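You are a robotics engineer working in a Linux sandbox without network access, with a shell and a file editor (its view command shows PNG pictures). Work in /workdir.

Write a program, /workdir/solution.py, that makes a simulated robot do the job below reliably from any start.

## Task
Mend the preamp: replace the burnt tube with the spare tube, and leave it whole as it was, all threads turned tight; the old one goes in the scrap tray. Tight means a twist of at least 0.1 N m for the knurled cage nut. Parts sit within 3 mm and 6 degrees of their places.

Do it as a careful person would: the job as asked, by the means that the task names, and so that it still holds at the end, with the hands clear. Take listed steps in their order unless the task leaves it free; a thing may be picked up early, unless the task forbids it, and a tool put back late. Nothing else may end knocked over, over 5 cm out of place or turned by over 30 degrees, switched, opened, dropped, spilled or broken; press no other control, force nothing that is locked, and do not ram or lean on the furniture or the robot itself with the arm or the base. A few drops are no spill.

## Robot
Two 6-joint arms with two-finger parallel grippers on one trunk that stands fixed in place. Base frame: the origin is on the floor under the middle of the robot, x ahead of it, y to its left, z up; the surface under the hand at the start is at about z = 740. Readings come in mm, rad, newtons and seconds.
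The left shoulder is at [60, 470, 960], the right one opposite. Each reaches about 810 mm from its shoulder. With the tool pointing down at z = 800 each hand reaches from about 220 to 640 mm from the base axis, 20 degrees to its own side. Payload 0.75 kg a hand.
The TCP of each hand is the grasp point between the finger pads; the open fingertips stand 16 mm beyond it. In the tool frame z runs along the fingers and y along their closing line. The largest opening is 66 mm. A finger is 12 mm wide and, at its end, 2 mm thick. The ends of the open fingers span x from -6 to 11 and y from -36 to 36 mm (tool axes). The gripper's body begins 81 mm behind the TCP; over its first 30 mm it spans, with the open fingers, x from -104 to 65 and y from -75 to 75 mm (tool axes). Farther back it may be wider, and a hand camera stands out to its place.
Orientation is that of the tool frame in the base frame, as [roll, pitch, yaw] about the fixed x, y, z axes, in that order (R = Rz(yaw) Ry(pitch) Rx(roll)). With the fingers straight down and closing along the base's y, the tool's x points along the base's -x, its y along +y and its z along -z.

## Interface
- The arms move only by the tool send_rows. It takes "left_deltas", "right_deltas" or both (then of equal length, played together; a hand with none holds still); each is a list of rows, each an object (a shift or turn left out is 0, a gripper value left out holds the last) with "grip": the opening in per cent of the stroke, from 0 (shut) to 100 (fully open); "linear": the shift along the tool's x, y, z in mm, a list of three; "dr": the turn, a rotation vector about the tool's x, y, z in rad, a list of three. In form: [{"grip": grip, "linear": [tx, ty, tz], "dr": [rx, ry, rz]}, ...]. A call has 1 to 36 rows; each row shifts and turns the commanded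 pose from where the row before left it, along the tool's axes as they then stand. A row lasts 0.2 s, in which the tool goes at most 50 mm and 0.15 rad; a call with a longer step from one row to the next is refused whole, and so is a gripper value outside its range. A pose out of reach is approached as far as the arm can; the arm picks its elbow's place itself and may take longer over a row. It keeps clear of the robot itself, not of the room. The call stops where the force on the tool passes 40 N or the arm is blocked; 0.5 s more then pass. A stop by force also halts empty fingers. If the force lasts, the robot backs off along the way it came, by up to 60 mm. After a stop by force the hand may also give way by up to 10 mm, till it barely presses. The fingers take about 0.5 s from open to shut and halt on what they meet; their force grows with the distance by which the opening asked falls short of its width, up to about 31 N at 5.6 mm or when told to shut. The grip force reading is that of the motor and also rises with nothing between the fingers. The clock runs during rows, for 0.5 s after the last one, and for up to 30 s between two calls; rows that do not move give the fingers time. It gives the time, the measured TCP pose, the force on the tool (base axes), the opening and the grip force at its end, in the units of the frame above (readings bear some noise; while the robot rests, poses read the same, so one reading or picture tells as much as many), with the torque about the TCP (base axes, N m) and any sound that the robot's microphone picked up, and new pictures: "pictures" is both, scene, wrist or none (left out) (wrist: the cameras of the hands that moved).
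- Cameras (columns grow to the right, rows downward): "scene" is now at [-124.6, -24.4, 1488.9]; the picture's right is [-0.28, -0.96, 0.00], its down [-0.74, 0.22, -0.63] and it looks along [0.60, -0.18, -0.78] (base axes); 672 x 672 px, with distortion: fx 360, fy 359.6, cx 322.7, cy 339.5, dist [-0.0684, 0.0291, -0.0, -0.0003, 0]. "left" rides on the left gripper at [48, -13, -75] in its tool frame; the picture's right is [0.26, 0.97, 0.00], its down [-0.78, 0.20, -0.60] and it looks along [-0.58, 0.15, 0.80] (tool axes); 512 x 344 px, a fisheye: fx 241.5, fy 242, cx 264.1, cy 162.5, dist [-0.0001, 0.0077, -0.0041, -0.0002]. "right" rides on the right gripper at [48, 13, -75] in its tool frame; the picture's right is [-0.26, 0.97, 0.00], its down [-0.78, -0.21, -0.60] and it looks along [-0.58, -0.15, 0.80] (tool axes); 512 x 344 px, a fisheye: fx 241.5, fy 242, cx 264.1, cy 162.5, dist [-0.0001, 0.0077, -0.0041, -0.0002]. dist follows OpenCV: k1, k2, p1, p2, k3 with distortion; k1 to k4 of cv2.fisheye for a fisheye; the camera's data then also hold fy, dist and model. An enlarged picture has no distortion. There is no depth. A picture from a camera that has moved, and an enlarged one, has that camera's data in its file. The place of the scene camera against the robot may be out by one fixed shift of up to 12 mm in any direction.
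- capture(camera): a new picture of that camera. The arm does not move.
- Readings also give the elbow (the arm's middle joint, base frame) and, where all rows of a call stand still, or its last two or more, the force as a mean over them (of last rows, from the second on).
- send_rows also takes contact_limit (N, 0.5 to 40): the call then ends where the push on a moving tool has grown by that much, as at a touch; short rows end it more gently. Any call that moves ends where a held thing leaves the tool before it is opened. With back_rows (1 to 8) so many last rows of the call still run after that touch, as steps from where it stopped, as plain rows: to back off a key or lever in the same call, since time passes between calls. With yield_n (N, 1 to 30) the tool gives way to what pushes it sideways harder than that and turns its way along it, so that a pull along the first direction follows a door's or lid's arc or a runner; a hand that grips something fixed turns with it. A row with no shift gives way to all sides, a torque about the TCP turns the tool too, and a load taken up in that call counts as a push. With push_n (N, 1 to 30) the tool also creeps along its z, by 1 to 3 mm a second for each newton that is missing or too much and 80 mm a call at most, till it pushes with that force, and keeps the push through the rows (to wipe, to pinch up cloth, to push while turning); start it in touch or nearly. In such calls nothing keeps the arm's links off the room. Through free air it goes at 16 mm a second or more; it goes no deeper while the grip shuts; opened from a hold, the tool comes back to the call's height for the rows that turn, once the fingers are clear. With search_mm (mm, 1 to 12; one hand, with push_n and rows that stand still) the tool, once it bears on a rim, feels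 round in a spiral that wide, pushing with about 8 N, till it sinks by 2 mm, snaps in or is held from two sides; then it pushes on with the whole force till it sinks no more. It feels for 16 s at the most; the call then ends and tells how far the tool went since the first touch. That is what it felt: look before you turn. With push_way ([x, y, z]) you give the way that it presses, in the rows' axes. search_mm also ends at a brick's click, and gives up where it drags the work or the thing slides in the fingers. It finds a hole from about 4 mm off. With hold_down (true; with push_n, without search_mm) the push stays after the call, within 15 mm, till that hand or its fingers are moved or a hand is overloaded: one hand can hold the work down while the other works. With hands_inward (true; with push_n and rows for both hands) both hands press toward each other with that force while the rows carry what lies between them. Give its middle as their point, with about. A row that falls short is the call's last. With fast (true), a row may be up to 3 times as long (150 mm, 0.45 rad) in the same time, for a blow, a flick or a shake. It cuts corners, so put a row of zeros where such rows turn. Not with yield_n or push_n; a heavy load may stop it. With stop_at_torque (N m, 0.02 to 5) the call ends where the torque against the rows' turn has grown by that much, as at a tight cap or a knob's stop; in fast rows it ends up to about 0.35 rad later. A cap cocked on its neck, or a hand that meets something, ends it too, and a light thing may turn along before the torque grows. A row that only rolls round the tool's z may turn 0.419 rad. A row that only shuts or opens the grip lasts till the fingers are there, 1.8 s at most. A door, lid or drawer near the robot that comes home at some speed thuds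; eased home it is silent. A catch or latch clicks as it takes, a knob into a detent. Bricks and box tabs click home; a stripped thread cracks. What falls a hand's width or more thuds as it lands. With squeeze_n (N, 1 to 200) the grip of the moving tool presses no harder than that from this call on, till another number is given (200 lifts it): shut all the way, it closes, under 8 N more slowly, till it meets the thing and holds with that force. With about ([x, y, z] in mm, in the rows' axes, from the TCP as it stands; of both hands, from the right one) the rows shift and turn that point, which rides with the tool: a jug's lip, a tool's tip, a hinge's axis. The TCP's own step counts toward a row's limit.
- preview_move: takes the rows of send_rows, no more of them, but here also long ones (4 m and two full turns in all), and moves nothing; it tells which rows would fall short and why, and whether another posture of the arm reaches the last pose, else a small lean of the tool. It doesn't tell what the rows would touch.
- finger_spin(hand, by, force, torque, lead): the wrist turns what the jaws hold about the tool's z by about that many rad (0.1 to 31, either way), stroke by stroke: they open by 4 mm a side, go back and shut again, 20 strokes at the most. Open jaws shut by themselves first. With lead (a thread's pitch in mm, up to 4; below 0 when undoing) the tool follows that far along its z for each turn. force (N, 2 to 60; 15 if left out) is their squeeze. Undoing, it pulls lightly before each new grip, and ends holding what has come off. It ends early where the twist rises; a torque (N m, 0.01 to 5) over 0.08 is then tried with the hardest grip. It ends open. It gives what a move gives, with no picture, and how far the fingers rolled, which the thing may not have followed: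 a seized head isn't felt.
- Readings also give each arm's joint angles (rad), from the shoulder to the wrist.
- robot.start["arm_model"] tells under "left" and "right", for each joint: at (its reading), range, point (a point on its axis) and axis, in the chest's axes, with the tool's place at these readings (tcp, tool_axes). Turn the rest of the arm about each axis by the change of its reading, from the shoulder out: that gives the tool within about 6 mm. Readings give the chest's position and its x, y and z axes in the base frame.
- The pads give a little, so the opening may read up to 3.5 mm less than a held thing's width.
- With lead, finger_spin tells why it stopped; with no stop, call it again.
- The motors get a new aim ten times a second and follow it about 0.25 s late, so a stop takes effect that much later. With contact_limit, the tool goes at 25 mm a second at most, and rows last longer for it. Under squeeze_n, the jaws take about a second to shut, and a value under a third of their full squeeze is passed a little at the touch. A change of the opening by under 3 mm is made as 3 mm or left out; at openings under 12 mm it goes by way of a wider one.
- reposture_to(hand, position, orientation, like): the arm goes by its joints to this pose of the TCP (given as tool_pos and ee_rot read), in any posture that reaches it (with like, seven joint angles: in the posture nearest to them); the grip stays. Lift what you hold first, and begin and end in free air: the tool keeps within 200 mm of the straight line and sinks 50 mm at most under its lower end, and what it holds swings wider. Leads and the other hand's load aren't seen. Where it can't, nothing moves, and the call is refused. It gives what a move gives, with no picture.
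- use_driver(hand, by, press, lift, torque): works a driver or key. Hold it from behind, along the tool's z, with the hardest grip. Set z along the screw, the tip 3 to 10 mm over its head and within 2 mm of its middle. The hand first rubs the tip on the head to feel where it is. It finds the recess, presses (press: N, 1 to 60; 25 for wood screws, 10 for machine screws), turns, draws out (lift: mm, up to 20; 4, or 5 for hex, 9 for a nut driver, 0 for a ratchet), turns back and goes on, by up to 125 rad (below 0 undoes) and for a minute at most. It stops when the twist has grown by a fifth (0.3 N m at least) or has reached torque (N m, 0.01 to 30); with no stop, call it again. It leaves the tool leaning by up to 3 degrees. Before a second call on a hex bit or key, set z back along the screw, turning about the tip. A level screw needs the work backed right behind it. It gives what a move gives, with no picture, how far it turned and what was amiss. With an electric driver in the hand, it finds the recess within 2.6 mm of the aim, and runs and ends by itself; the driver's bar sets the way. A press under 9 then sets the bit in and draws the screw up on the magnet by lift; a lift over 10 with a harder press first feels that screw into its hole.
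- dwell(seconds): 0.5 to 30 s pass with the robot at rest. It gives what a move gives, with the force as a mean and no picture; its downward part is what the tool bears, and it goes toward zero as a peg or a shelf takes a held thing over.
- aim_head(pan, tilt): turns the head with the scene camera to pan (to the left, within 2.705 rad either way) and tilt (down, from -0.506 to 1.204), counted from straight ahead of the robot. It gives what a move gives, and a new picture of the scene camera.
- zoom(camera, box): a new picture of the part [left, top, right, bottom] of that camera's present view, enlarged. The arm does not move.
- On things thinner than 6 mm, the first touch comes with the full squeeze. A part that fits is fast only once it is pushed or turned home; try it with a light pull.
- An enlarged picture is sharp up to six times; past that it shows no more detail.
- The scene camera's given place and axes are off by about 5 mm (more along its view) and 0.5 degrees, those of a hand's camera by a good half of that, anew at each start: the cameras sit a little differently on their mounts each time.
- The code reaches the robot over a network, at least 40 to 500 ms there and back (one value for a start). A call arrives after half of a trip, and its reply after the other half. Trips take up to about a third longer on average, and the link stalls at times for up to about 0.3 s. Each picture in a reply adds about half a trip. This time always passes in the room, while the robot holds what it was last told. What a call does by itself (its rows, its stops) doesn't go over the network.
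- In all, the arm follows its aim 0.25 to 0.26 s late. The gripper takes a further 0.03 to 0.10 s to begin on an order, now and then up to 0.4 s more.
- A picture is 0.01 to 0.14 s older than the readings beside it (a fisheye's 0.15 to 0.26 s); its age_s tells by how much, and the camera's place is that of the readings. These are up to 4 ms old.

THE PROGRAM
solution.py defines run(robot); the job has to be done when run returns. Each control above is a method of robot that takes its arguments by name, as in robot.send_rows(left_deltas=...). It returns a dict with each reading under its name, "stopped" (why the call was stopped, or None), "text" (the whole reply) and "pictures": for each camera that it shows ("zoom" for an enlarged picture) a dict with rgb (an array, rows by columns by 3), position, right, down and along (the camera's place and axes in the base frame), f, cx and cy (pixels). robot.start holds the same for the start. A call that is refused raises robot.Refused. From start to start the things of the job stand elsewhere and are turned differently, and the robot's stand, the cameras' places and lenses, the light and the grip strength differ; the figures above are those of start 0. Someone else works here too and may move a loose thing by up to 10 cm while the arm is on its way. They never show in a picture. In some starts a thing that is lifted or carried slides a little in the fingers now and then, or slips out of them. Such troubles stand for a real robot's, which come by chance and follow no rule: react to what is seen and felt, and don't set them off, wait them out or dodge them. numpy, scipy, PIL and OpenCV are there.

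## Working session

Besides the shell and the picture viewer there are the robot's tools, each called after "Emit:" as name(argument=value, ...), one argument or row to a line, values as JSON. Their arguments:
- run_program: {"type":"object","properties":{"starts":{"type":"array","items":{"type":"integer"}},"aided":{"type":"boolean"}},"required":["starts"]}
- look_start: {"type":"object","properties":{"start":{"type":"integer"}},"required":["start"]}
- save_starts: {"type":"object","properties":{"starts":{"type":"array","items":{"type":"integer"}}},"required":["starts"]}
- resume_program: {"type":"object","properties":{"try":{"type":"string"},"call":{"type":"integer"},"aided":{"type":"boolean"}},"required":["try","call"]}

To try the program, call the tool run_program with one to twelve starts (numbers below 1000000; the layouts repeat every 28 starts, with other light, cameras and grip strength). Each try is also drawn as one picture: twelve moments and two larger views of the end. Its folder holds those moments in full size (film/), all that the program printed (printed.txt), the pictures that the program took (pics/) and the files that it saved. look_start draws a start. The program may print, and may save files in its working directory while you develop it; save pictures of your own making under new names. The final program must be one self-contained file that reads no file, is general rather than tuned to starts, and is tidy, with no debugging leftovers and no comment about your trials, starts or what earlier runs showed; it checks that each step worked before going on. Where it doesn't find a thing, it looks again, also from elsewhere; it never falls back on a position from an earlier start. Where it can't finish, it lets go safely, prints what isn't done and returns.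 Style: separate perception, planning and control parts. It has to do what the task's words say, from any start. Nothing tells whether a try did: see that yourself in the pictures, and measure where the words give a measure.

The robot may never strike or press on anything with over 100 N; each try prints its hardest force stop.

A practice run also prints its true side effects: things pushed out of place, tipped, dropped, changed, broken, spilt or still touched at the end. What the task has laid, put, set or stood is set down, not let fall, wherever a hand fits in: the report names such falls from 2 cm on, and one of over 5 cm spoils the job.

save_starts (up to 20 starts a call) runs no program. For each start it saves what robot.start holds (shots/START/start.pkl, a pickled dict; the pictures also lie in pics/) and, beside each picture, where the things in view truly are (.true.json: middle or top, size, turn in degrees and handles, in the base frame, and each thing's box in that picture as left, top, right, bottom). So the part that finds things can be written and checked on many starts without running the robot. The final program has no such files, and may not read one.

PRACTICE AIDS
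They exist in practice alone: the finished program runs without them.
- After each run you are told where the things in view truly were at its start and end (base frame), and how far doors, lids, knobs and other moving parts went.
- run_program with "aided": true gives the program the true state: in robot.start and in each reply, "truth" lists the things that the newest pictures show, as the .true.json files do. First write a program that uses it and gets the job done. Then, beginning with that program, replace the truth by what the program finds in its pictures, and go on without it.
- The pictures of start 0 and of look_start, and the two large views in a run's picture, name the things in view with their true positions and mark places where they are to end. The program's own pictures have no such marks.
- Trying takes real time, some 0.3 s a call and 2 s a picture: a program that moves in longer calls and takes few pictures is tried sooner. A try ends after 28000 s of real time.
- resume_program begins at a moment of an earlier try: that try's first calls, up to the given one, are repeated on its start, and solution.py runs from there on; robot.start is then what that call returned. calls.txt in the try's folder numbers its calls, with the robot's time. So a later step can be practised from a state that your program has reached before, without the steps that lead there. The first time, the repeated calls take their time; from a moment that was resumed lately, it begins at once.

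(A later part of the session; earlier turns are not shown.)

```bash
cd /workdir && cat src/a_geom.py src/ba_vision.py src/bb_parts.py
```

```text
import itertools

import cv2
import numpy as np
from scipy.optimize import least_squares
from scipy.spatial import ConvexHull
from scipy.spatial.transform import Rotation


class Setback(Exception):
    """A step did not work."""


# ======================================================================
# Geometry helpers (mm, rad; poses are 4x4 matrices)
# ======================================================================

X, Y, Z = np.eye(3)
DEG = np.pi / 180
DOWN = np.diag([-1.0, 1.0, -1.0])


def rot(vector):
    return Rotation.from_rotvec(np.array(vector, float)).as_matrix()


def rotvec(matrix):
    return Rotation.from_matrix(matrix).as_rotvec()


def pose(position=(0, 0, 0), rotation=np.eye(3)):
    result = np.eye(4)
    result[:3, :3] = rotation
    result[:3, 3] = position
    return result


def inv(frame):
    return pose(-frame[:3, :3].T @ frame[:3, 3], frame[:3, :3].T)


def carry(frame, points):
    return np.asarray(points, float) @ frame[:3, :3].T + frame[:3, 3]


def shifted(frame, shift):
    return pose(shift) @ frame


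def twist_pose(twist, pivot):
    """The motion that turns by twist[3:] about pivot and shifts by twist[:3]."""
    turn = rot(twist[3:])
    return pose(pivot - turn @ pivot + twist[:3], turn)


def twist_between(start, end):
    return np.r_[end[:3, 3] - start[:3, 3], rotvec(end[:3, :3] @ start[:3, :3].T)]


def unit(vectors):
    vectors = np.asarray(vectors, float)
    return vectors / (np.linalg.norm(vectors, axis=-1, keepdims=True) + 1e-12)


def norm(vector):
    return float(np.linalg.norm(vector))


def wrap(angle, period=2 * np.pi):
    return (angle + period / 2) % period - period / 2


def ramp(values, zero, one):
    return np.clip((values - zero) / (one - zero), 0, 1)


def lattice(xs, ys, zs, spacing):
    """Points that fill a box, its faces included; each extent is a pair of limits or one number."""
    lines = [np.linspace(np.min(extent), np.max(extent), int(np.ceil(np.ptp(extent) / spacing)) + 1)
             for extent in (xs, ys, zs)]
    return np.stack(np.meshgrid(*lines, indexing="ij"), -1).reshape(-1, 3)


def angles(count):
    return np.linspace(-np.pi, np.pi, count, endpoint=False)


def yaw_of(frame):
    return float(np.arctan2(frame[1, 0], frame[0, 0]))


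def flat(position, yaw):
    return pose(position, rot(Z * yaw))


def upright(position, yaw, pitch=0.0):
    """A tool pose that points down, turned by yaw and then leaned by pitch about its closing line."""
    return pose(position, rot(Z * yaw) @ DOWN @ rot(Y * pitch))


# ======================================================================
# Perception: cameras, solid models and edge fitting
# ======================================================================


class View:
    """One picture with its lens and its pose in the base frame."""

    def __init__(self, picture, finest=np.inf):
        """finest is the longest focal length (pixels) that is of use; a finer picture is scaled down to it."""
        scale = min(1.0, finest / picture["f"])
        self.rgb = cv2.resize(np.asarray(picture["rgb"]), None, fx=scale, fy=scale, interpolation=cv2.INTER_AREA)
        self.height, self.width = self.rgb.shape[:2]
        axes = np.array([picture["right"], picture["down"], picture["along"]], float).T
        self.frame = pose(picture["position"], Rotation.from_matrix(axes).as_matrix())
        self.focal = scale * np.array([picture["f"], picture.get("fy", picture["f"])])
        self.centre = scale * (np.array([picture["cx"], picture["cy"]]) + 0.5) - 0.5
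        self.fisheye = picture.get("model") == "fisheye"
        self.dist = np.zeros(5)
        given = np.asarray(picture.get("dist", []), float)
        self.dist[:len(given)] = given
        self.tones = cv2.GaussianBlur(np.sqrt(self.rgb.astype(np.float32) / 255), (0, 0), 0.7)

    @property
    def eye(self):
        return self.frame[:3, 3]

    def _gain(self, square):
        k = self.dist
        if self.fisheye:
            return 1 + square * (k[0] + square * (k[1] + square * (k[2] + square * k[3])))
        return 1 + square * (k[0] + square * (k[1] + square * k[4]))

    def _skew(self, plane):
        x, y = plane[..., 0], plane[..., 1]
        p, q = self.dist[2:4]
        square = x * x + y * y
        return np.stack([2 * p * x * y + q * (square + 2 * x * x),
                         2 * q * x * y + p * (square + 2 * y * y)], -1)

    def project(self, points):
        local = carry(inv(self.frame), points)
        if self.fisheye:
            radius = np.linalg.norm(local[..., :2], axis=-1, keepdims=True) + 1e-9
            angle = np.minimum(np.arctan2(radius, local[..., 2:]), 1.7)
            plane = local[..., :2] / radius * angle * self._gain(angle ** 2)
        else:
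            plane = np.clip(local[..., :2] / np.maximum(local[..., 2:], 1e-3), -4, 4)
            plane = plane * self._gain((plane ** 2).sum(-1, keepdims=True)) + self._skew(plane)
        return plane * self.focal + self.centre

    def rays(self, pixels):
        seen = (np.asarray(pixels, float) - self.centre) / self.focal
        plane = seen
        for _ in range(6):
            skew = 0 if self.fisheye else self._skew(plane)
            plane = (seen - skew) / self._gain((plane ** 2).sum(-1, keepdims=True))
        if self.fisheye:
            angle = np.linalg.norm(plane, axis=-1, keepdims=True) + 1e-9
            local = np.concatenate([plane / angle * np.sin(angle), np.cos(angle)], -1)
        else:
            local = unit(np.concatenate([plane, np.ones_like(plane[..., :1])], -1))
        return local @ self.frame[:3, :3].T

    def on_level(self, pixels, height):
        rays = self.rays(pixels)
        return self.eye + rays * (height - self.eye[2]) / rays[..., 2:]

    def shows(self, pixels, margin=4):
        pixels = np.asarray(pixels)
        inside = ((pixels > margin) & (pixels < np.array([self.width, self.height]) - 1 - margin)).all(-1)
        if self.fisheye:
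            inside &= np.linalg.norm(pixels - [self.width / 2, self.height / 2], axis=-1) < 0.48 * self.width
        return inside

    def box_round(self, points, margin, least):
        """A square of the picture, for enlarging, that holds the points; None where it would be too large."""
        pixels = self.project(points)
        low, high = pixels.min(0), pixels.max(0)
        half = max((high - low).max() / 2 + margin, least / 2)
        if half > 0.4 * self.height:
            return None
        middle = np.clip((low + high) / 2, half, np.array([self.width, self.height]) - half)
        return [int(edge) for edge in (*(middle - half), *(middle + half))]

    def sample(self, pixels, image=None):
        pixels = np.asarray(pixels, np.float32)
        return cv2.remap(self.tones if image is None else image, pixels[..., 0], pixels[..., 1],
                         cv2.INTER_LINEAR, borderMode=cv2.BORDER_REPLICATE)


def tone(red, green, blue):
    return np.sqrt(np.array([red, green, blue]) / 255)


UNKNOWN = np.full(3, np.nan)
SHINY = np.full(3, -1.0)


class Box:
    def __init__(self, xs, ys, zs, colour, fillet=0.0, weight=1.0):
        self.low, self.high = self.bounds = np.sort(np.array([xs, ys, zs], float)).T
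        self.colour, self.fillet, self.weight = colour, fillet, weight

    def hit(self, eye, rays):
        first, second = (self.low - eye) / rays, (self.high - eye) / rays
        near, far = np.minimum(first, second).max(1), np.maximum(first, second).min(1)
        return np.where((near < far) & (near > 0), near, np.inf)

    def distance(self, points):
        return _outside(np.maximum(self.low - points, points - self.high))

    def edges(self, eye, spacing):
        low, high = self.low + self.fillet, self.high - self.fillet
        points, ways = [], []
        for axis in range(3):
            count = int((high[axis] - low[axis] - 2) / spacing) + 1
            steps = low[axis] + (high[axis] - low[axis]) * (np.arange(count) + 1) / (count + 1)
            for first in (low, high):
                for second in (low, high):
                    line = np.empty((count, 3))
                    line[:, axis] = steps
                    line[:, axis - 1], line[:, axis - 2] = first[axis - 1], second[axis - 2]
                    points.append(line)
                    ways.append(np.tile(np.eye(3)[axis], (count, 1)))
        return _rounded(np.vstack(points), np.vstack(ways), eye, (low + high) / 2, self.fillet)


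class Cylinder:
    """Upright in its part's frame."""

    def __init__(self, x, y, radius, zs, colour, fillet=0.0, weight=1.0):
        self.middle, self.radius, self.zs = np.array([x, y], float), radius, zs
        self.bounds = np.array([(x - radius, y - radius, zs[0]), (x + radius, y + radius, zs[1])])
        self.colour, self.fillet, self.weight = colour, fillet, weight

    def hit(self, eye, rays):
        offset = eye[:2] - self.middle
        a, b = (rays[:, :2] ** 2).sum(1) + 1e-12, rays[:, :2] @ offset
        square = b * b - a * (offset @ offset - self.radius ** 2)
        root = np.sqrt(np.maximum(square, 0))
        first, second = (self.zs[0] - eye[2]) / rays[:, 2], (self.zs[1] - eye[2]) / rays[:, 2]
        near = np.maximum((-b - root) / a, np.minimum(first, second))
        far = np.minimum((-b + root) / a, np.maximum(first, second))
        return np.where((square > 0) & (near < far) & (near > 0), near, np.inf)

    def distance(self, points):
        radial = np.linalg.norm(points[..., :2] - self.middle, axis=-1) - self.radius
        return _outside(np.stack([radial, np.maximum(self.zs[0] - points[..., 2], points[..., 2] - self.zs[1])], -1))

    def edges(self, eye, spacing):
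        radius, low, high = self.radius - self.fillet, self.zs[0] + self.fillet, self.zs[1] - self.fillet
        around = angles(max(10, int(8 * self.radius / spacing)))
        ring = np.c_[np.cos(around), np.sin(around), 0 * around]
        axis = np.r_[self.middle, 0]
        points = [axis + ring * radius + Z * level for level in (low, high)]
        ways = [np.cross(Z, ring)] * 2
        offset = eye[:2] - self.middle
        count = int((high - low) / spacing)
        if norm(offset) > 1.2 * self.radius and count:
            levels = low + (high - low) * (np.arange(count) + 0.5) / count
            for sign in (-1, 1):
                angle = np.arctan2(offset[1], offset[0]) + sign * np.arccos(self.radius / norm(offset))
                points.append(axis + radius * np.array([np.cos(angle), np.sin(angle), 0]) + np.outer(levels, Z))
                ways.append(np.tile(Z, (count, 1)))
        return _rounded(np.vstack(points), np.vstack(ways), eye, axis + Z * (low + high) / 2, self.fillet)


class Dome:
    """A ball on its part's upright axis, of which the outline of the upper half shows."""

    fillet, weight = 0.0, 1.0

    def __init__(self, z, radius, colour):
        self.middle, self.radius, self.colour = Z * z, radius, colour

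    def hit(self, eye, rays):
        along = rays @ (self.middle - eye)
        square = along ** 2 - norm(self.middle - eye) ** 2 + self.radius ** 2
        return np.where((square > 0) & (along > 0), along - np.sqrt(np.maximum(square, 0)), np.inf)

    def edges(self, eye, spacing):
        sight, sine = unit(eye - self.middle), self.radius / norm(eye - self.middle)
        around = Rotation.from_rotvec(np.outer(angles(int(7 * self.radius / spacing)), sight))
        outward = around.apply(unit(np.cross(sight, X + 0.3 * Y)))
        points = self.middle + self.radius * (sine * sight + np.sqrt(1 - sine ** 2) * outward)
        upper = points[:, 2] > self.middle[2] - 4
        return points[upper], np.cross(sight, outward)[upper], outward[upper]


class Hull:
    """A convex body; the ridges, pairs of corner numbers, are the edges that may be fitted."""

    fillet = 0.0

    def __init__(self, corners, colour=UNKNOWN, ridges=()):
        self.corners, self.colour, self.ridges = np.array(corners, float), colour, ridges
        self.bounds, self.weight = self.corners, 1.0 if ridges else 0.0
        self.planes = np.unique(ConvexHull(self.corners).equations.round(6), axis=0)

    def hit(self, eye, rays):
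        slope = rays @ self.planes[:, :3].T
        reach = -(self.planes[:, :3] @ eye + self.planes[:, 3]) / np.where(slope == 0, 1e-12, slope)
        near, far = np.where(slope < 0, reach, -np.inf).max(1), np.where(slope < 0, np.inf, reach).min(1)
        return np.where((near < far) & (far > 0), np.maximum(near, 0), np.inf)

    def distance(self, points):
        return (points @ self.planes[:, :3].T + self.planes[:, 3]).max(-1)

    def edges(self, eye, spacing):
        points, ways = [], []
        for ridge in self.ridges:
            start, end = self.corners[list(ridge)]
            count = int(norm(end - start) / spacing) + 1
            points.append(start + np.outer((np.arange(count) + 1) / (count + 1), end - start))
            ways.append(np.tile(unit(end - start), (count, 1)))
        return _rounded(np.vstack(points), np.vstack(ways), eye, self.corners.mean(0), 0.0)


def _outside(excess):
    """The signed distance from a body, given by how far points exceed it along each of its axes."""
    return np.linalg.norm(np.maximum(excess, 0), axis=-1) + np.minimum(excess.max(-1), 0)


def _rounded(points, ways, eye, middle, fillet):
    """Edge points moved out to where a rounded edge shows its outline."""
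    outward = unit(np.cross(ways, points - eye))
    outward *= np.sign(((points - middle) * outward).sum(1, keepdims=True) + 1e-9)
    return points + outward * fillet, ways, outward


def cast(eye, rays, scene, backdrop):
    """Depth and nominal colour of what each ray meets; scene is a list of (solids, pose)."""
    depth, colour = np.full(len(rays), np.inf), np.tile(backdrop, (len(rays), 1))
    for solids, frame in scene:
        local_eye, local_rays = carry(inv(frame), eye), rays @ frame[:3, :3] + 1e-12
        for solid in solids:
            reach = solid.hit(local_eye, local_rays)
            nearer = reach < depth
            depth[nearer], colour[nearer] = reach[nearer], solid.colour
    return depth, colour


def visible_edges(view, bodies, others, backdrop):
    """Points, directions, expected colour steps (zero: any step) and weights of the bodies' visible edges."""
    found = []
    for solids, frame in bodies:
        eye = carry(inv(frame), view.eye)
        spacing = float(np.clip(6 * norm(eye) / view.focal[0], 1.5, 4.0))
        for solid in solids:
            if solid.weight:
                points, ways, outward = solid.edges(eye, spacing)
                found.append(np.c_[carry(frame, points), ways @ frame[:3, :3].T, outward @ frame[:3, :3].T,
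                                   np.tile([solid.fillet, solid.weight], (len(points), 1))])
    found = np.vstack(found)
    found = found[view.shows(view.project(found[:, :3]))]
    points, ways, outward, fillet, weight = found[:, :3], found[:, 3:6], found[:, 6:9], found[:, 9], found[:, 10]
    distance = np.linalg.norm(points - view.eye, axis=1)
< truncated lines 359-396 >
...ach + 1.25, 0.5)
    lines = pixels[:, None] + offsets[None, :, None] * across[:, None]
    profile = sum(view.sample(lines + side * along[:, None]) for side in (-1, 0, 1)) / 3
    change = profile[:, 4:] - profile[:, :-4]
    response = agreement(change, steps[:, None])
    return pixels, across, offsets[2:-2], response


def edge_peaks(offsets, response, count=3):
    """The strongest local maxima of each response: their offsets and strengths (0 to 1)."""
    before, here, after = response[:, :-2], response[:, 1:-1], response[:, 2:]
    height = np.where((here >= before) & (here > after), here, 0)
    place = offsets[1:-1] + 0.25 * (before - after) / np.minimum(before - 2 * here + after, -1e-9)
    best = np.argsort(-height, axis=1)[:, :count]
    height, place = np.take_along_axis(height, best, 1), np.take_along_axis(place, best, 1)
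    strength = height ** 2 / (height ** 2 + 0.04 ** 2) * height / (height[:, :1] + 1e-9) ** 0.5 / (height + 1e-9) ** 0.5
    return np.where(height > 0, place, 0), strength


def fit_edges(view, bodies, others, pivot, spread, reaches=(8, 5, 3), backdrop=None, start=None):
    """Moves the bodies together till their edges lie on those of the picture.

    spread is the prior: standard deviations (or a covariance) of shift and turn about pivot.
    """
    backdrop = WOOD if backdrop is None else backdrop
    spread = np.asarray(spread, float)
    covariance = spread if spread.ndim == 2 else np.diag(spread ** 2)
    prior = np.linalg.inv(covariance)
    twist = np.zeros(6) if start is None else np.r_[carry(start, pivot) - pivot, rotvec(start[:3, :3])]
    for reach in reaches:
        moved = [(solids, twist_pose(twist, pivot) @ frame) for solids, frame in bodies]
        points, outward, ways, steps, weight = visible_edges(view, moved, others, backdrop)
        if len(points) < 6:
            return Fit(np.zeros(6), pivot, covariance, len(points), 0.0)
        pixels, across, offsets, response = edge_responses(view, points, outward, ways, steps, reach)
        place, strength = edge_peaks(offsets, response)
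        slope = np.stack([((view.project(points + 0.01 * axis) - pixels) * across).sum(1) * 100
                          for axis in np.eye(3)], 1)
        jacobian = np.c_[slope, np.cross(points - pivot - twist[:3], slope)]
        worth = 0.5 / (1 + len(points) / 120)
        step = np.zeros(6)
        for width in np.geomspace(0.6 * reach, max(0.7, 0.2 * reach), 8):
            miss = place - (jacobian @ step)[:, None]
            belief = strength * np.exp(-0.5 * (miss / width) ** 2)
            belief /= belief.sum(1, keepdims=True) + 0.15
            share = belief.sum(1)
            goal = (belief * place).sum(1) / (share + 1e-9)
            trust = worth * share * weight
            information = jacobian.T @ (jacobian * trust[:, None]) + prior
            step = np.linalg.solve(information, jacobian.T @ (trust * goal) - prior @ twist)
        twist = twist + step
    support = float(np.average((strength * (np.abs(miss) < 1.3)).max(1), weights=weight))
    return Fit(twist, pivot, np.linalg.inv(information), len(points), support)


def search_edges(view, bodies, others, pivot, reach, rolls=(0.0,), backdrop=None, stride=2.0):
    """The turn about the camera that lays the bodies best on the picture, within reach pixels."""
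    backdrop = WOOD if backdrop is None else backdrop
    points, outward, _, steps, weight = visible_edges(view, bodies, others, backdrop)
    if len(points) < 6:
        return np.eye(4)
    chosen = slice(None, None, 1 + len(points) // 260)
    points, outward, steps, weight = points[chosen], outward[chosen], steps[chosen], weight[chosen]
    across = unit(view.project(points + 0.1 * outward) - view.project(points)) * stride
    soft = cv2.GaussianBlur(view.tones, (0, 0), 0.5 * stride)
    sight = unit(pivot - view.eye)
    first = unit(np.cross(sight, view.frame[:3, 1]))
    aside = np.arange(-reach, reach + stride / 2, stride) / view.focal[0]
    turns = Rotation.from_rotvec((aside[:, None, None] * first + aside[None, :, None] * np.cross(sight, first))
                                 .reshape(-1, 3)).as_matrix()
    best = (-1.0, np.eye(3))
    for roll in rolls:
        rolled = turns @ rot(sight * roll)
        pixels = view.project((points - view.eye) @ rolled.transpose(0, 2, 1) + view.eye)
        change = view.sample(pixels + across, soft) - view.sample(pixels - across, soft)
        response = agreement(change, steps)
        score = (response ** 2 / (response ** 2 + 0.07 ** 2) * weight).sum(1)
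        if score.max() > best[0]:
            best = (score.max(), rolled[score.argmax()])
    return pose(view.eye - best[1] @ view.eye, best[1])



# ======================================================================
# Perception: models of the things
# ======================================================================

WOOD, BLACK, TEAL, GREY = tone(225, 180, 125), tone(40, 37, 40), tone(50, 75, 85), tone(88, 82, 76)
RED, GOLD, SILVER, CREAM = tone(140, 58, 40), tone(190, 145, 40), tone(190, 180, 175), tone(140, 115, 85)
IVORY, BROWN, SCARLET, PAPER = tone(170, 155, 130), tone(160, 112, 68), tone(185, 48, 42), tone(200, 185, 165)

TABLE = 740.0
POST_Y, SOCKET_YS, PITCH, THREAD = 88.0, (-47.0, 0.0, 47.0), 1.0, 6.0
DECK, POST_TOP, TUBE_FOOT, BAR_FOOT, CAGE_FOOT, NUT_FOOT = 50.3, 143.0, 52.0, 123.0, 51.0, 135.0
NUT_HEIGHT, BAR_HEIGHT, CAGE_TOP, HANDLE_TOP, TUBE_HEIGHT, TRAY_FLOOR = 12.0, 9.0, 84.0, 100.5, 77.0, 4.0


def finger_solids(opening, colour=UNKNOWN, margin=0.0):
    """Both fingers in the tool frame, grown by margin."""
    solids = []
    for side in (-1, 1):
        wedge = np.array([(-1.1, 0, 15), (8.4, 0, 15), (-1.1, 2.4, 15), (8.4, 2.4, 15),
                          (-20.8, 5.4, -40), (19, 5.4, -40), (-20.8, 27.5, -40), (19, 27.5, -40)])
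        wedge += margin * np.array([(x, y, z) for z in (1, 0) for y in (-1, 1) for x in (-1, 1)])
        root = np.array([(x, y, z) for y in (5, 29) for x, z in
                         ((17, -32), (25, -33), (30, -39), (30, -48), (22, -80), (-28, -80), (-28, -52), (-21, -38))],
                        float)
        for corners in (wedge, root):
            corners[:, 1] = side * (corners[:, 1] + opening / 2)
        solids += [Hull(wedge, colour, () if margin else ((0, 1), (0, 4), (3, 7))), Hull(root)]
    return solids


def patch(xs, ys, z, spacing=4.0):
    return lattice(xs, ys, z, spacing)


def border(xs, ys, z, spacing=4.0):
    return np.vstack([patch(x, ys, z, spacing) for x in xs] + [patch(xs, y, z, spacing) for y in ys])


def circle(radius, z, x=0.0, y=0.0):
    around = angles(12)
    return np.c_[x + radius * np.cos(around), y + radius * np.sin(around), z + 0 * around]


class Thing:
    """A thing with its model and its place in the frame of what bears it: the preamp, a hand, or the table.

    solids are what the cameras see and bulk is what the hands keep clear of. rest is its frame against
    the spot where it lies on the table. marks are level sets of points over that spot, each with the
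    shade it shows. A turn by period about the upright leaves it looking the same. berth is the room that
    is kept round it, and opening how wide the fingers come to it. A part of the preamp has a seat there:
    it is clear of the rest rise mm above it, begins to fit entry mm above it with its point at the height
    lead, and goes home under the presses (N).
    """

    solids, bulk, marks, rest, period = [], [], [], np.eye(4), 2 * np.pi
    weight, berth, width, opening, squeeze = 0.0, 50.0, 0.0, 0.0, 30
    rise, entry, lead, presses = 45.0, 0.0, 0.0, ()

    def __init__(self, name, place=None, bearer=None):
        self.name, self.place, self.bearer = name, place, bearer
        self.seat, self.seated = None if bearer is None else place.copy(), bearer is not None
        self.doubt, self.last = 5.0, None
        corners = np.vstack([solid.bounds for solid in self.bulk])
        self.extent = Box(*zip(corners.min(0), corners.max(0)), UNKNOWN)

    @property
    def known(self):
        return self.place is not None and (not isinstance(self.bearer, Thing) or self.bearer.known)

    @property
    def frame(self):
        return self.place if self.bearer is None else self.bearer.frame @ self.place

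    @property
    def body(self):
        return self.solids, self.frame

    @property
    def corners(self):
        return carry(self.frame, lattice(*zip(self.extent.low, self.extent.high), 1000))

    @property
    def middle(self):
        return self.corners.mean(0)

    @property
    def spot(self):
        return self.frame @ inv(self.rest)

    def put(self, frame):
        self.place = frame if self.bearer is None else inv(self.bearer.frame) @ frame

    def hand_to(self, bearer):
        frame = self.frame
        self.bearer = bearer
        self.put(frame)

    def lay(self, spot, level=TABLE):
        self.bearer, self.place = None, flat((*spot[:2, 3], level), yaw_of(spot)) @ self.rest

    def lose(self):
        self.last = self.frame
        self.bearer, self.place, self.seated = None, None, False


class Preamp(Thing):
    """Without its loose parts; the origin lies on the table under the middle socket, x points to its back."""

    bulk = [Box((-39, 116), (-110, 110), (1, DECK), TEAL, 1.5),
            Box((60.9, 107.7), (7.2, 82.7), (40, 95.8), BLACK, 4),
            *(Cylinder(86, y, 12, (40, 90.3), SILVER, 2) for y in (-35.3, -75.2)),
            *(Cylinder(0, y, 4.8, (40, BAR_FOOT - 2), SHINY, weight=0.6) for y in (-POST_Y, POST_Y)),
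            *(Cylinder(0, y, 2.9, (BAR_FOOT - 2, POST_TOP - 2), SHINY, weight=0.6) for y in (-POST_Y, POST_Y))]
    solids = [*bulk, Box((-39.4, -39), (-109, 109), (2, DECK - 1), CREAM, weight=0),
              *(Cylinder(0, y, 17, (40, 62.3), IVORY) for y in SOCKET_YS)]
    marks = [("pale", np.vstack([circle(6, 90, 86, y) for y in (-35.3, -75.2)])),
             ("dark", patch((70, 102), (14, 76), 95)),
             ("teal", patch(-34, (-104, 104), DECK)),
             ("not dark", np.vstack([patch((-39, 0), y, 0) for y in (-124, 124)]))]
    closed_marks = [*marks, ("pale", patch((-2, 2), (-18, 18), CAGE_FOOT + HANDLE_TOP)),
                    ("dark", border((-22, 22), (-102, 102), NUT_FOOT))]


class Cage(Thing):
    ends = sorted([side * slot + edge for side in (-1, 1) for slot in (40, 54, 68) for edge in (-3.7, 3.7)] + [-106, 106])
    sheet = (CAGE_TOP - 1.5, CAGE_TOP)
    handle = Box((-6.5, 6.5), (-23, 23), (CAGE_TOP - 2, HANDLE_TOP), SILVER, 2)
    solids = [handle]
    for first in range(0, len(ends), 2):
        solids.append(Box((-17, 17), ends[first:first + 2], sheet, BLACK))
    for side in (-1, 1):
        solids += [Box((side * 17, side * 28), (-106, 106), sheet, BLACK),
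                   Box((-28, 28), (side * 103, side * 106), (0, sheet[0]), BLACK),
                   Box((side * 24, side * 27), (-103, 103), (2, sheet[0] - 1), UNKNOWN, weight=0)]
    bulk = [handle, Box((-28, 28), (-106, 106), (0, CAGE_TOP), BLACK)]
    marks = [("pale", patch((-2, 2), (-18, 18), HANDLE_TOP)), ("dark", border((-22, 22), (-100, 100), CAGE_TOP)),
             ("not dark", border((-42, 42), (-122, 122), CAGE_TOP))]
    period, weight, width, opening = np.pi, 2.8, 13.5, 30.0
    rise, entry, lead, presses = 105.0, 10.0, CAGE_TOP, (4, 6)


class Bar(Thing):
    bulk = [Box((-12.2, 12.2), (-98, 98), (0, BAR_HEIGHT), RED)]
    solids = [*bulk, *(Cylinder(0, y, radius, (BAR_HEIGHT - 0.1, BAR_HEIGHT + 0.05), BLACK, weight=0.6)
                       for y, radius in ((-POST_Y, 3.4), (POST_Y, 3.4), *((y, 5.0) for y in SOCKET_YS)))]
    marks = [("red", border((-8, 8), (-93, 93), BAR_HEIGHT)), ("not red", border((-24, 24), (-110, 110), BAR_HEIGHT))]
    period, weight, width, opening = np.pi, 0.5, 23.0, 38.0
    entry, presses = 20.0, (2, 4)


class Nut(Thing):
    bulk = [Cylinder(0, 0, 9.7, (0, NUT_HEIGHT), GOLD, 0.7)]
    solids = [*bulk, Cylinder(0, 0, 2.7, (NUT_HEIGHT - 0.1, NUT_HEIGHT + 0.05), tone(95, 50, 15))]
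    marks = [("gold", circle(6, NUT_HEIGHT)), ("not gold", circle(20, NUT_HEIGHT / 2))]
    period, weight, width, opening, squeeze = 0.0, 0.3, 18.2, 29.0, 200


class Tube(Thing):
    """The origin lies between the ends of the pins, z points to the tip."""

    solids = [Cylinder(0, 0, 7.5, (0, 11.5), UNKNOWN, weight=0), Cylinder(0, 0, 14.5, (11.5, 27), BLACK, 1),
              Cylinder(0, 0, 7.3, (31, 54), GREY, weight=0.7), Dome(58, 13.2, SHINY)]
    bulk = [Cylinder(0, 0, 9, (0, 12), BLACK), Cylinder(0, 0, 14, (12, 63), BLACK),
            Cylinder(0, 0, 9, (63, 70), BLACK), Cylinder(0, 0, 2.5, (70, TUBE_HEIGHT), BLACK)]
    rest = pose((-38.5, 0, 15.3), rot(Y * 92.5 * DEG))
    marks = [("dark", patch((-24, -14), (-11, 11), 14, 2.5)), ("dim", patch((-6, 14), (-4, 4), 14, 2.5)),
             ("not dark", np.vstack([patch((-2, 14), y, 14) for y in (-14, 14)])),
             ("wood", border((-50, 48), (-26, 26), 8))]
    weight, berth, width, opening, squeeze = 0.4, 110.0, 25.0, 36.0, 20
    entry, presses = 11.0, (4, 8, 11, 14)


class Tray(Thing):
    bulk = [Box((-65, 65), (-45, 45), (0, TRAY_FLOOR), SCARLET),
            *(Box((side * 62, side * 65), (-45, 45), (0, 26), SCARLET) for side in (-1, 1)),
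            *(Box((-65, 65), (side * 42, side * 45), (0, 26), SCARLET) for side in (-1, 1))]
    solids = [Hull([(x * (65 - taper), y * (45 - taper), z) for z, taper in ((0, 3), (26, 0))
                    for x, y in ((1, 1), (-1, 1), (-1, -1), (1, -1))], SCARLET,
                   [(first + side, first + (side + 1) % 4) for first in (0, 4) for side in range(4)])]
    marks = [("red", border((-60, 60), (-40, 40), 26)), ("red", patch((-40, 40), (-24, 24), 26, 8)),
             ("not red", border((-72, 72), (-52, 52), 26))]
    period, berth = np.pi, 70.0


class Stand(Thing):
    bulk = [Box((-30, 30), (-30, 30), (0, 18), BROWN)]
    solids = [*bulk, Cylinder(0, 0, 10.5, (17.9, 18.05), tone(95, 62, 35))]
    marks = [("brown", border((-24, 24), (-24, 24), 18)), ("dim", circle(5, 18)),
             ("not brown", border((-42, 42), (-42, 42), 12)), ("wood", border((-46, 46), (-46, 46), 6))]
    period = np.pi / 2


class Leaflet(Thing):
    """The folded card behind the preamp; the origin is the middle of its front foot."""

    bulk = [Hull([(x, y, z) for y in (-210, 210) for x, z in ((0, 0), (193, 0), (125, 265), (135, 265))], PAPER)]
    solids = bulk
    marks = [("paper", patch(8, (-200, 200), 12)), ("not paper", patch(-14, (-200, 200), 0)),
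             *(("paper", np.vstack([patch(z / 2, y, z) for y in (-203, 203)])) for z in (60, 140)),
             *(("not paper", np.vstack([patch(z / 2, y, z) for y in (-225, 225)])) for z in (30, 90))]


class Trunk(Thing):
    """The robot's own plate with the feet of its arms."""

    bulk = [Box((-300, 175), (-620, 620), (793, 834), UNKNOWN, weight=0),
            *(Cylinder(60, y, 105, (834, 925), UNKNOWN, weight=0) for y in (-470, 470))]
    solids = bulk
```

```bash
cd /workdir && sed -n 255,300p src/ba_vision.py; cat src/bc_find.py src/e_bench.py
```

```text
                                   np.tile([solid.fillet, solid.weight], (len(points), 1))])
    found = np.vstack(found)
    found = found[view.shows(view.project(found[:, :3]))]
    points, ways, outward, fillet, weight = found[:, :3], found[:, 3:6], found[:, 6:9], found[:, 9], found[:, 10]
    distance = np.linalg.norm(points - view.eye, axis=1)
    aside = (np.maximum(1.3 * distance / view.focal[0], 0.3) + 0.5 * fillet)[:, None]
    scene = list(bodies) + list(others)
    inner_depth, inner = cast(view.eye, unit(points - outward * aside - view.eye), scene, backdrop)
    outer_depth, outer = cast(view.eye, unit(points + outward * aside - view.eye), scene, backdrop)
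    slack = 2 + 5 * aside[:, 0]
    keep = (np.abs(inner_depth - distance) < slack + 4) & (outer_depth > distance - slack)
    shiny = (inner[:, 0] < 0) & (outer[:, 0] >= 0)
    steps = np.where(shiny[:, None] | (outer[:, :1] < 0), 0, np.nan_to_num(outer - inner))
    keep &= shiny | (np.linalg.norm(steps, axis=1) > 0.12)
    keep &= np.abs((unit(points - view.eye) * ways).sum(1)) < 0.96
    return points[keep], outward[keep], ways[keep], steps[keep], weight[keep]


class Fit:
    """The motion about a pivot that brings a model onto the picture, and how well it lies there."""

    def __init__(self, twist, pivot, covariance, count, support):
        self.twist, self.motion, self.covariance = twist, twist_pose(twist, pivot), covariance
        self.count, self.support = count, support

    def holds(self, support=0.5, count=12):
        return self.support >= support and self.count >= count


def agreement(change, steps):
    """How much of each change of colour goes the way of the expected step."""
    size = np.linalg.norm(change, axis=-1) + 1e-6
    along = np.where(steps.any(-1), np.maximum((change * unit(steps)).sum(-1), 0), 0.9 * size)
    return along * (along / size) ** 2


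def edge_responses(view, points, outward, ways, steps, reach):
    """For each edge point, how well the picture shows its colour step at offsets across the edge."""
    pixels = view.project(points)
    along = unit(view.project(points + 0.1 * ways) - pixels)
    across = along[:, ::-1] * [1, -1]
    across *= np.sign(((view.project(points + 0.1 * outward) - pixels) * across).sum(1, keepdims=True))
    offsets = np.arange(-reach - 1, reach + 1.25, 0.5)
    lines = pixels[:, None] + offsets[None, :, None] * across[:, None]
    profile = sum(view.sample(lines + side * along[:, None]) for side in (-1, 0, 1)) / 3
    change = profile[:, 4:] - profile[:, :-4]


# ======================================================================
# Perception: finding things by their colours
# ======================================================================

BENCH = (120.0, 860.0), (-480.0, 820.0)


def level_grid(area, level, cell):
    xs, ys = (np.arange(low, high + cell, cell) for low, high in area)
    return np.stack(np.meshgrid(xs, ys, [level], indexing="ij"), -1)[:, :, 0]


class Shades:
    """How much each pixel looks like each kind of surface (0 to 1), judged against the table's colour."""

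    def __init__(self, view, covers=(), table=None):
        self.view = view
        self.pixels = np.stack(np.meshgrid(np.arange(0, view.width, 4), np.arange(0, view.height, 4)), -1) + 1.5
        self.rays = view.rays(self.pixels.reshape(-1, 2))
        ground = view.on_level(self.pixels, TABLE)
        bench = self.cover(covers) & (self.rays[:, 2].reshape(ground.shape[:2]) < -0.2)
        for axis, (low, high) in enumerate(BENCH):
            bench &= (ground[..., axis] > low) & (ground[..., axis] < high)
        colours = 255 * view.tones ** 2 + 2
        self.table = self._table_colour(view.sample(self.pixels, colours)[bench]) if table is None else table
        red, light, blue = (colours / self.table).transpose(2, 0, 1)
        green, blue = light / red, blue / light
        cool = green * blue
        self.maps = {
            "dark": ramp(light, 0.55, 0.36) * ramp(cool, 0.85, 1.1),
            "dim": ramp(light, 0.72, 0.5),
            "red": ramp(green, 0.8, 0.66),
            "gold": ramp(blue / green, 0.88, 0.72) * ramp(green, 0.6, 0.7) * ramp(light, 0.15, 0.3),
            "teal": ramp(green, 1.1, 1.35),
            "pale": ramp(cool, 1.1, 1.3) * ramp(light, 0.4, 0.7),
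            "paper": ramp(cool, 1.12, 1.3) * ramp(green, 1.0, 1.1),
            "brown": ramp(green, 0.98, 0.9) * ramp(green, 0.7, 0.8) * ramp(light, 0.95, 0.8),
            "wood": (ramp(light, 0.3, 0.45) * ramp(green, 0.76, 0.84) * ramp(green, 1.28, 1.2)
                     * ramp(blue, 0.72, 0.82) * ramp(blue, 1.4, 1.28))}

    def cover(self, bodies):
        """Leaves out of account what these bodies hide."""
        seen = np.isinf(cast(self.view.eye, self.rays, bodies, WOOD)[0]).reshape(self.pixels.shape[:2])
        seen &= self.view.shows(self.pixels, 1)
        self.seen = cv2.resize(seen.astype(np.float32), (self.view.width, self.view.height))
        return seen

    def share_seen(self, marks, spot):
        pixels = self.view.project(carry(spot, np.vstack([points for _, points in marks])))[None]
        return float((self.view.sample(pixels, self.seen) * self.view.shows(pixels, 1)).mean())

    @staticmethod
    def _table_colour(colours):
        red, green, blue = colours.T
        woody = colours[(green > 0.62 * red) & (green < 0.93 * red) & (blue > 0.35 * red) & (blue < 0.74 * red) & (red > 60)]
        if len(woody) < 30:
            return (255 * WOOD ** 2).astype(np.float32)
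        return np.median(woody[woody[:, 0] >= np.median(woody[:, 0])], axis=0)

    def at(self, shade, points, unseen=0.5):
        """The shade where the points show; a shade's name may begin with 'not'."""
        pixels = self.view.project(points)
        value = self.view.sample(pixels, self.maps[shade.removeprefix("not ")])
        seen = self.view.sample(pixels, self.seen) * self.view.shows(pixels, 1)
        return seen * (1 - value if shade.startswith("not ") else value) + (1 - seen) * unseen

    def matches(self, marks, area, yaws, level=TABLE, cell=3.0, count=3):
        """The spots in the area where the marks fit best, each with its score (0 to 1)."""
        pad = int(max(np.linalg.norm(points[:, :2], axis=1).max() for _, points in marks) / cell) + 2
        wide = [(low - pad * cell, high + pad * cell) for low, high in area]
        plans = [self.at(shade, level_grid(wide, level + points[0, 2], cell), 0.4).astype(np.float32)
                 for shade, points in marks]
        scores = np.ones((len(yaws), plans[0].shape[0] - 2 * pad, plans[0].shape[1] - 2 * pad), np.float32)
        for score, yaw in zip(scores, yaws):
            for plan, (_, points) in zip(plans, marks):
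                kernel = np.zeros((2 * pad + 1, 2 * pad + 1), np.float32)
                cells = np.round(points @ rot(Z * yaw).T / cell).astype(int) + pad
                np.add.at(kernel, (cells[:, 0], cells[:, 1]), 1 / len(points))
                score *= np.maximum(cv2.matchTemplate(plan, kernel, cv2.TM_CCORR), 0)
        found, near = [], int(30 / cell)
        for _ in range(count):
            turn, row, column = np.unravel_index(scores.argmax(), scores.shape)
            spot = flat((area[0][0] + row * cell, area[1][0] + column * cell, level), yaws[turn])
            found.append((float(scores.max()) ** (1 / len(marks)), spot))
            alike = np.abs(wrap(np.array(yaws) - yaws[turn])) < np.pi / 2
            scores[alike, max(row - near, 0):row + near, max(column - near, 0):column + near] = 0
        return found


def square(spot, half):
    return [(middle - half, middle + half) for middle in spot[:2, 3]]


def yaws_of(thing, step=9 * DEG):
    return np.arange(0, thing.period + 1e-6 - step / 2, step) if thing.period else [0.0]


class FreeTable:
    """How far each point of the table is from anything that is not bare wood."""

    CELL = 4.0

    def __init__(self):
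        self.grid = level_grid(BENCH, TABLE, self.CELL)
        self.bare, self.room = np.zeros(self.grid.shape[:2]), np.zeros(self.grid.shape[:2])

    def update(self, shades):
        self.bare = shades.at("wood", self.grid, unseen=self.bare)
        bare = cv2.morphologyEx((self.bare > 0.5).astype(np.uint8), cv2.MORPH_CLOSE, np.ones((2, 2), np.uint8))
        bare[[0, -1], :], bare[:, [0, -1]] = 0, 0
        self.room = cv2.distanceTransform(bare, cv2.DIST_L2, 5) * self.CELL

    def distance(self, points):
        cells = np.round((points[..., :2] - [BENCH[0][0], BENCH[1][0]]) / self.CELL).astype(int)
        cells = np.clip(cells, 0, np.array(self.room.shape) - 1)
        return self.room[cells[..., 0], cells[..., 1]]


def mottle(view, tube):
    """How uneven a tube's dome looks: a sound one mirrors the room, a burnt one is an even milky white."""
    sight = unit(carry(tube.frame, 63 * Z) - view.eye)
    side = unit(np.cross(sight, X))
    disc = patch((-8, 8), (-8, 8), 0, 0.8)
    disc = disc[np.linalg.norm(disc, axis=1) < 8]
    points = carry(tube.frame, 66 * Z) + disc[:, :1] * side + disc[:, 1:2] * np.cross(sight, side)
    light = view.sample(view.project(points)[None]).mean(-1) ** 2
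    return float(np.subtract(*np.percentile(light, [80, 20])) / (np.median(light) + 0.02))


# ======================================================================
# Perception: what is known of the bench, and the looks that keep it true
# ======================================================================

LIKELY = 0.82


class Bench:
    def __init__(self, link, hands):
        self.link, self.hands = link, hands
        self.preamp = Preamp("preamp")
        self.tubes = [Tube("tube", pose((0, y, TUBE_FOOT)), self.preamp) for y in SOCKET_YS]
        self.bar = Bar("clamp bar", pose(Z * BAR_FOOT), self.preamp)
        self.cage = Cage("cage", pose(Z * CAGE_FOOT), self.preamp)
        self.nuts = [Nut(name, pose((0, y, NUT_FOOT)), self.preamp)
                     for name, y in (("right nut", -POST_Y), ("left nut", POST_Y))]
        self.spare, self.tray, self.stand = Tube("spare tube"), Tray("scrap tray"), Stand("tube stand")
        self.leaflet, self.trunk = Leaflet("leaflet"), Trunk("trunk", np.eye(4))
        self.movable = [self.tray, self.stand, self.cage, self.bar, *self.nuts, *self.tubes, self.spare]
        self.scene_fix, self.wide, self.free = np.eye(4), None, FreeTable()

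    def things(self, *without):
        """All things whose place is known."""
        return [thing for thing in (self.preamp, self.leaflet, self.trunk, *self.movable)
                if thing.known and thing not in without]

    def obstacles(self, *without):
        return [thing for thing in self.things(*without) if thing.bearer not in self.hands]

    def bodies(self, *without):
        return [thing.body for thing in self.things(*without)]

    def assembly(self):
        return [self.preamp, *(thing for thing in self.movable if thing.bearer is self.preamp)]

    def covers(self, *without):
        """What may hide a thing on the table from the scene camera."""
        tall = [thing for thing in self.things(*without) if thing.corners[:, 2].max() > TABLE + 45]
        return [(thing.bulk, thing.frame) for thing in tall] + [body for hand in self.hands for body in hand.outline()]

    def scene_view(self, points=None):
        box = None if points is None else self.wide.box_round(points, 10, 112)
        if box is None:
            view = self.wide = View(self.link.call("capture", camera="scene")["pictures"]["scene"])
        else:
            view = View(self.link.call("zoom", camera="scene", box=box)["pictures"]["zoom"])
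        view.frame = self.scene_fix @ view.frame
        return view

    def find_preamp(self):
        """Finds the preamp with the scene camera; its known size also tells that camera's height and tilt."""
        preamp, before, closed = self.preamp, self.preamp.place, self.cage.bearer is self.preamp
        arms = [body for hand in self.hands for body in hand.outline()]
        shades = Shades(self.scene_view(), arms)
        for score, spot in shades.matches(preamp.closed_marks if closed else preamp.marks, BENCH, angles(60), cell=4):
            if score < 0.7:
                break
            preamp.lay(spot)
            view, parts = self.scene_view(preamp.corners), self.assembly()
            bodies = [part.body for part in parts]
            start = search_edges(view, bodies, arms, preamp.middle, 30, (-0.03, 0, 0.03), stride=3)
            fit = fit_edges(view, bodies, arms, preamp.middle, (15, 15, 8, 0.009, 0.009, 0.06), (16, 10, 6, 4, 3), start=start)
            if fit.holds(0.45, 100):
                seen = fit.motion @ preamp.frame
                preamp.lay(seen)
                self.scene_fix = preamp.frame @ inv(seen) @ self.scene_fix
                return True
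        preamp.place = before
        return False

    def find_leaflet(self):
        shades = Shades(self.scene_view(), self.covers(self.leaflet))
        behind = square(self.preamp.frame @ pose(X * 230), 170)
        yaws = yaw_of(self.preamp.frame) + np.arange(-36, 37, 4) * DEG
        self.leaflet.lay(shades.matches(self.leaflet.marks, behind, yaws, cell=4, count=1)[0][1])

    def survey(self):
        """Checks with the scene camera that what lies on the table is still there, and looks for what is not."""
        shades = Shades(self.scene_view(), self.covers())
        self.free.update(shades)
        for thing in self.movable:
            if thing.bearer is not None:
                continue
            shades.cover(self.covers(thing))
            if thing.place is not None:
                yaws = yaw_of(thing.spot) + np.array([-6, 0, 6]) * DEG
                if (shades.share_seen(thing.marks, thing.spot) < 0.85
                        or shades.matches(thing.marks, square(thing.spot, 9), yaws, count=1)[0][0] > LIKELY):
                    continue
            self.search(thing, shades, BENCH, self.scene_view)

    def scan(self, hand, thing, point):
        """Looks for a thing round a point of the table with a hand's camera."""
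        covers = [(other.bulk, other.frame) for other in self.things(thing) if other.middle[2] > TABLE + 40]
        return self.search(thing, Shades(hand.view(), [*covers, hand.fingers(3)]), square(pose(point), 220), hand.close_view)

    def search(self, thing, shades, area, close_view):
        """Lays the thing where the picture shows its marks and a close view bears out its edges."""
        before, others = thing.place, self.things(thing)
        last = thing.last if before is None else before
        for score, spot in shades.matches(thing.marks, area, yaws_of(thing), count=4):
            taken = any(type(other) is type(thing) and norm(other.middle[:2] - spot[:2, 3]) < 18 for other in others)
            if score < LIKELY - 0.1 or taken:
                continue
            thing.lay(spot)
            view = close_view(thing.corners)
            close = Shades(view, [(other.bulk, other.frame) for other in others if other.middle[2] > TABLE + 40], shades.table)
            score, spot = close.matches(thing.marks, square(spot, 14), yaws_of(thing, 6 * DEG), cell=2, count=1)[0]
            thing.lay(spot)
            fit = fit_edges(view, [thing.body], [other.body for other in others], thing.middle,
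                            (4, 4, 0.01, 1e-4, 1e-4, 0.1), (14, 8, 5, 3))
            if fit.holds(0.45 if score > LIKELY else 0.75) and score > LIKELY - 0.15:
                thing.lay(fit.motion @ thing.spot)
                if thing.period == np.pi and last is not None and last[:3, 0] @ thing.frame[:3, 0] < 0:
                    thing.lay(thing.spot @ flat(0 * Z, np.pi))
                thing.doubt = 5.0
                return True
        thing.place = before
        return False

    def bearings(self, hand):
        """Lets the hand find itself against the preamp; tells whether it did."""
        parts = self.assembly()
        pivot = carry(self.preamp.frame, Z * 90)
        others = self.bodies(*parts)
        motion = hand.register(hand.view(), [part.body for part in parts], others, pivot, self.preamp.doubt)
        if motion is not None:
            self.preamp.lay(motion @ self.preamp.frame)
            self.preamp.doubt = 0.2
        return motion is not None

    def locate(self, hand, thing):
        """Measures with the hand's camera where a thing on the table lies; tells whether it is there."""
        view, before, others = hand.close_view(thing.corners), thing.place, self.bodies(thing)
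        if thing.doubt > 2:
            yaws = yaw_of(thing.spot) + (np.arange(-16, 17, 4) * DEG if thing.period else np.zeros(1))
            marked = Shades(view, [hand.fingers(3)]).matches(thing.marks, square(thing.spot, 24), yaws, cell=2, count=1)
            guesses, scene = [], [*others, hand.fingers(2.5)]
            for spot in (thing.spot, marked[0][1]):
                thing.lay(spot)
                start = search_edges(view, [thing.body], scene, thing.middle, 16)
                fit = fit_edges(view, [thing.body], scene, thing.middle, (8, 8, 2, 0.01, 0.01, 0.1), (16, 10, 6, 4), start=start)
                guesses.append((fit.support * fit.count ** 0.3, fit.motion @ thing.spot))
            thing.lay(max(guesses, key=lambda guess: guess[0])[1])
            thing.doubt = 8.0
        motion = hand.register(view, [thing.body], others, thing.middle, thing.doubt, least=16, widest=0)
        if motion is None:
            thing.place = before
            return False
        thing.lay(motion @ thing.spot)
        thing.doubt = 1.0
        return True

    def measure_hold(self, hand, slide=2.0):
        """Measures how the held thing sits in the fingers; tells whether the picture showed it."""
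        thing, axes = hand.held, np.kron(np.eye(2), hand.frame[:3, :3])
        spread = np.array([slide, 0.4, slide, 0.02, 0.03 * slide, 0.015])
        view = hand.view() if isinstance(thing, (Bar, Cage)) else hand.close_view(thing.corners)
        others, pivot = [*self.bodies(thing), hand.fingers(1.5)], carry(hand.frame, PAD)
        reaches = (14, 10, 6, 4, 3)
        fit = fit_edges(view, [thing.body], others, pivot, axes @ np.diag(spread ** 2) @ axes.T, reaches)
        if fit.holds(0.45, 16):
            thing.put(fit.motion @ thing.frame)
        return fit.holds(0.45, 16)

    def measure_seat(self, hand, part):
        """How far (mm, rad) a part that has been let go is from its place on the preamp; None where it does not show."""
        view, rest = hand.view(), [thing for thing in self.assembly() if thing is not part]
        others = [*self.bodies(*self.assembly()), hand.fingers(2.5)]
        pivot = carry(self.preamp.frame, Z * 90)
        hand.register(view, [thing.body for thing in rest], [*others, (part.bulk, part.frame)], pivot, 0.2)
        others += [thing.body for thing in rest]
        fit = fit_edges(view, [part.body], others, part.middle, (1.5, 1.5, 4, 0.03, 0.03, 0.02), (14, 10, 6, 4, 3))
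        return fit.twist if fit.holds(0.45, 16) else None

    def burnt_tube(self):
        """The tube whose dome has gone milky, or None where the picture leaves a doubt."""
        view = self.scene_view(np.vstack([tube.corners for tube in self.tubes]))
        mottles = [mottle(view, tube) for tube in self.tubes]
        least, second = np.sort(mottles)[:2]
        return self.tubes[int(np.argmin(mottles))] if least < 0.6 * second else None
```

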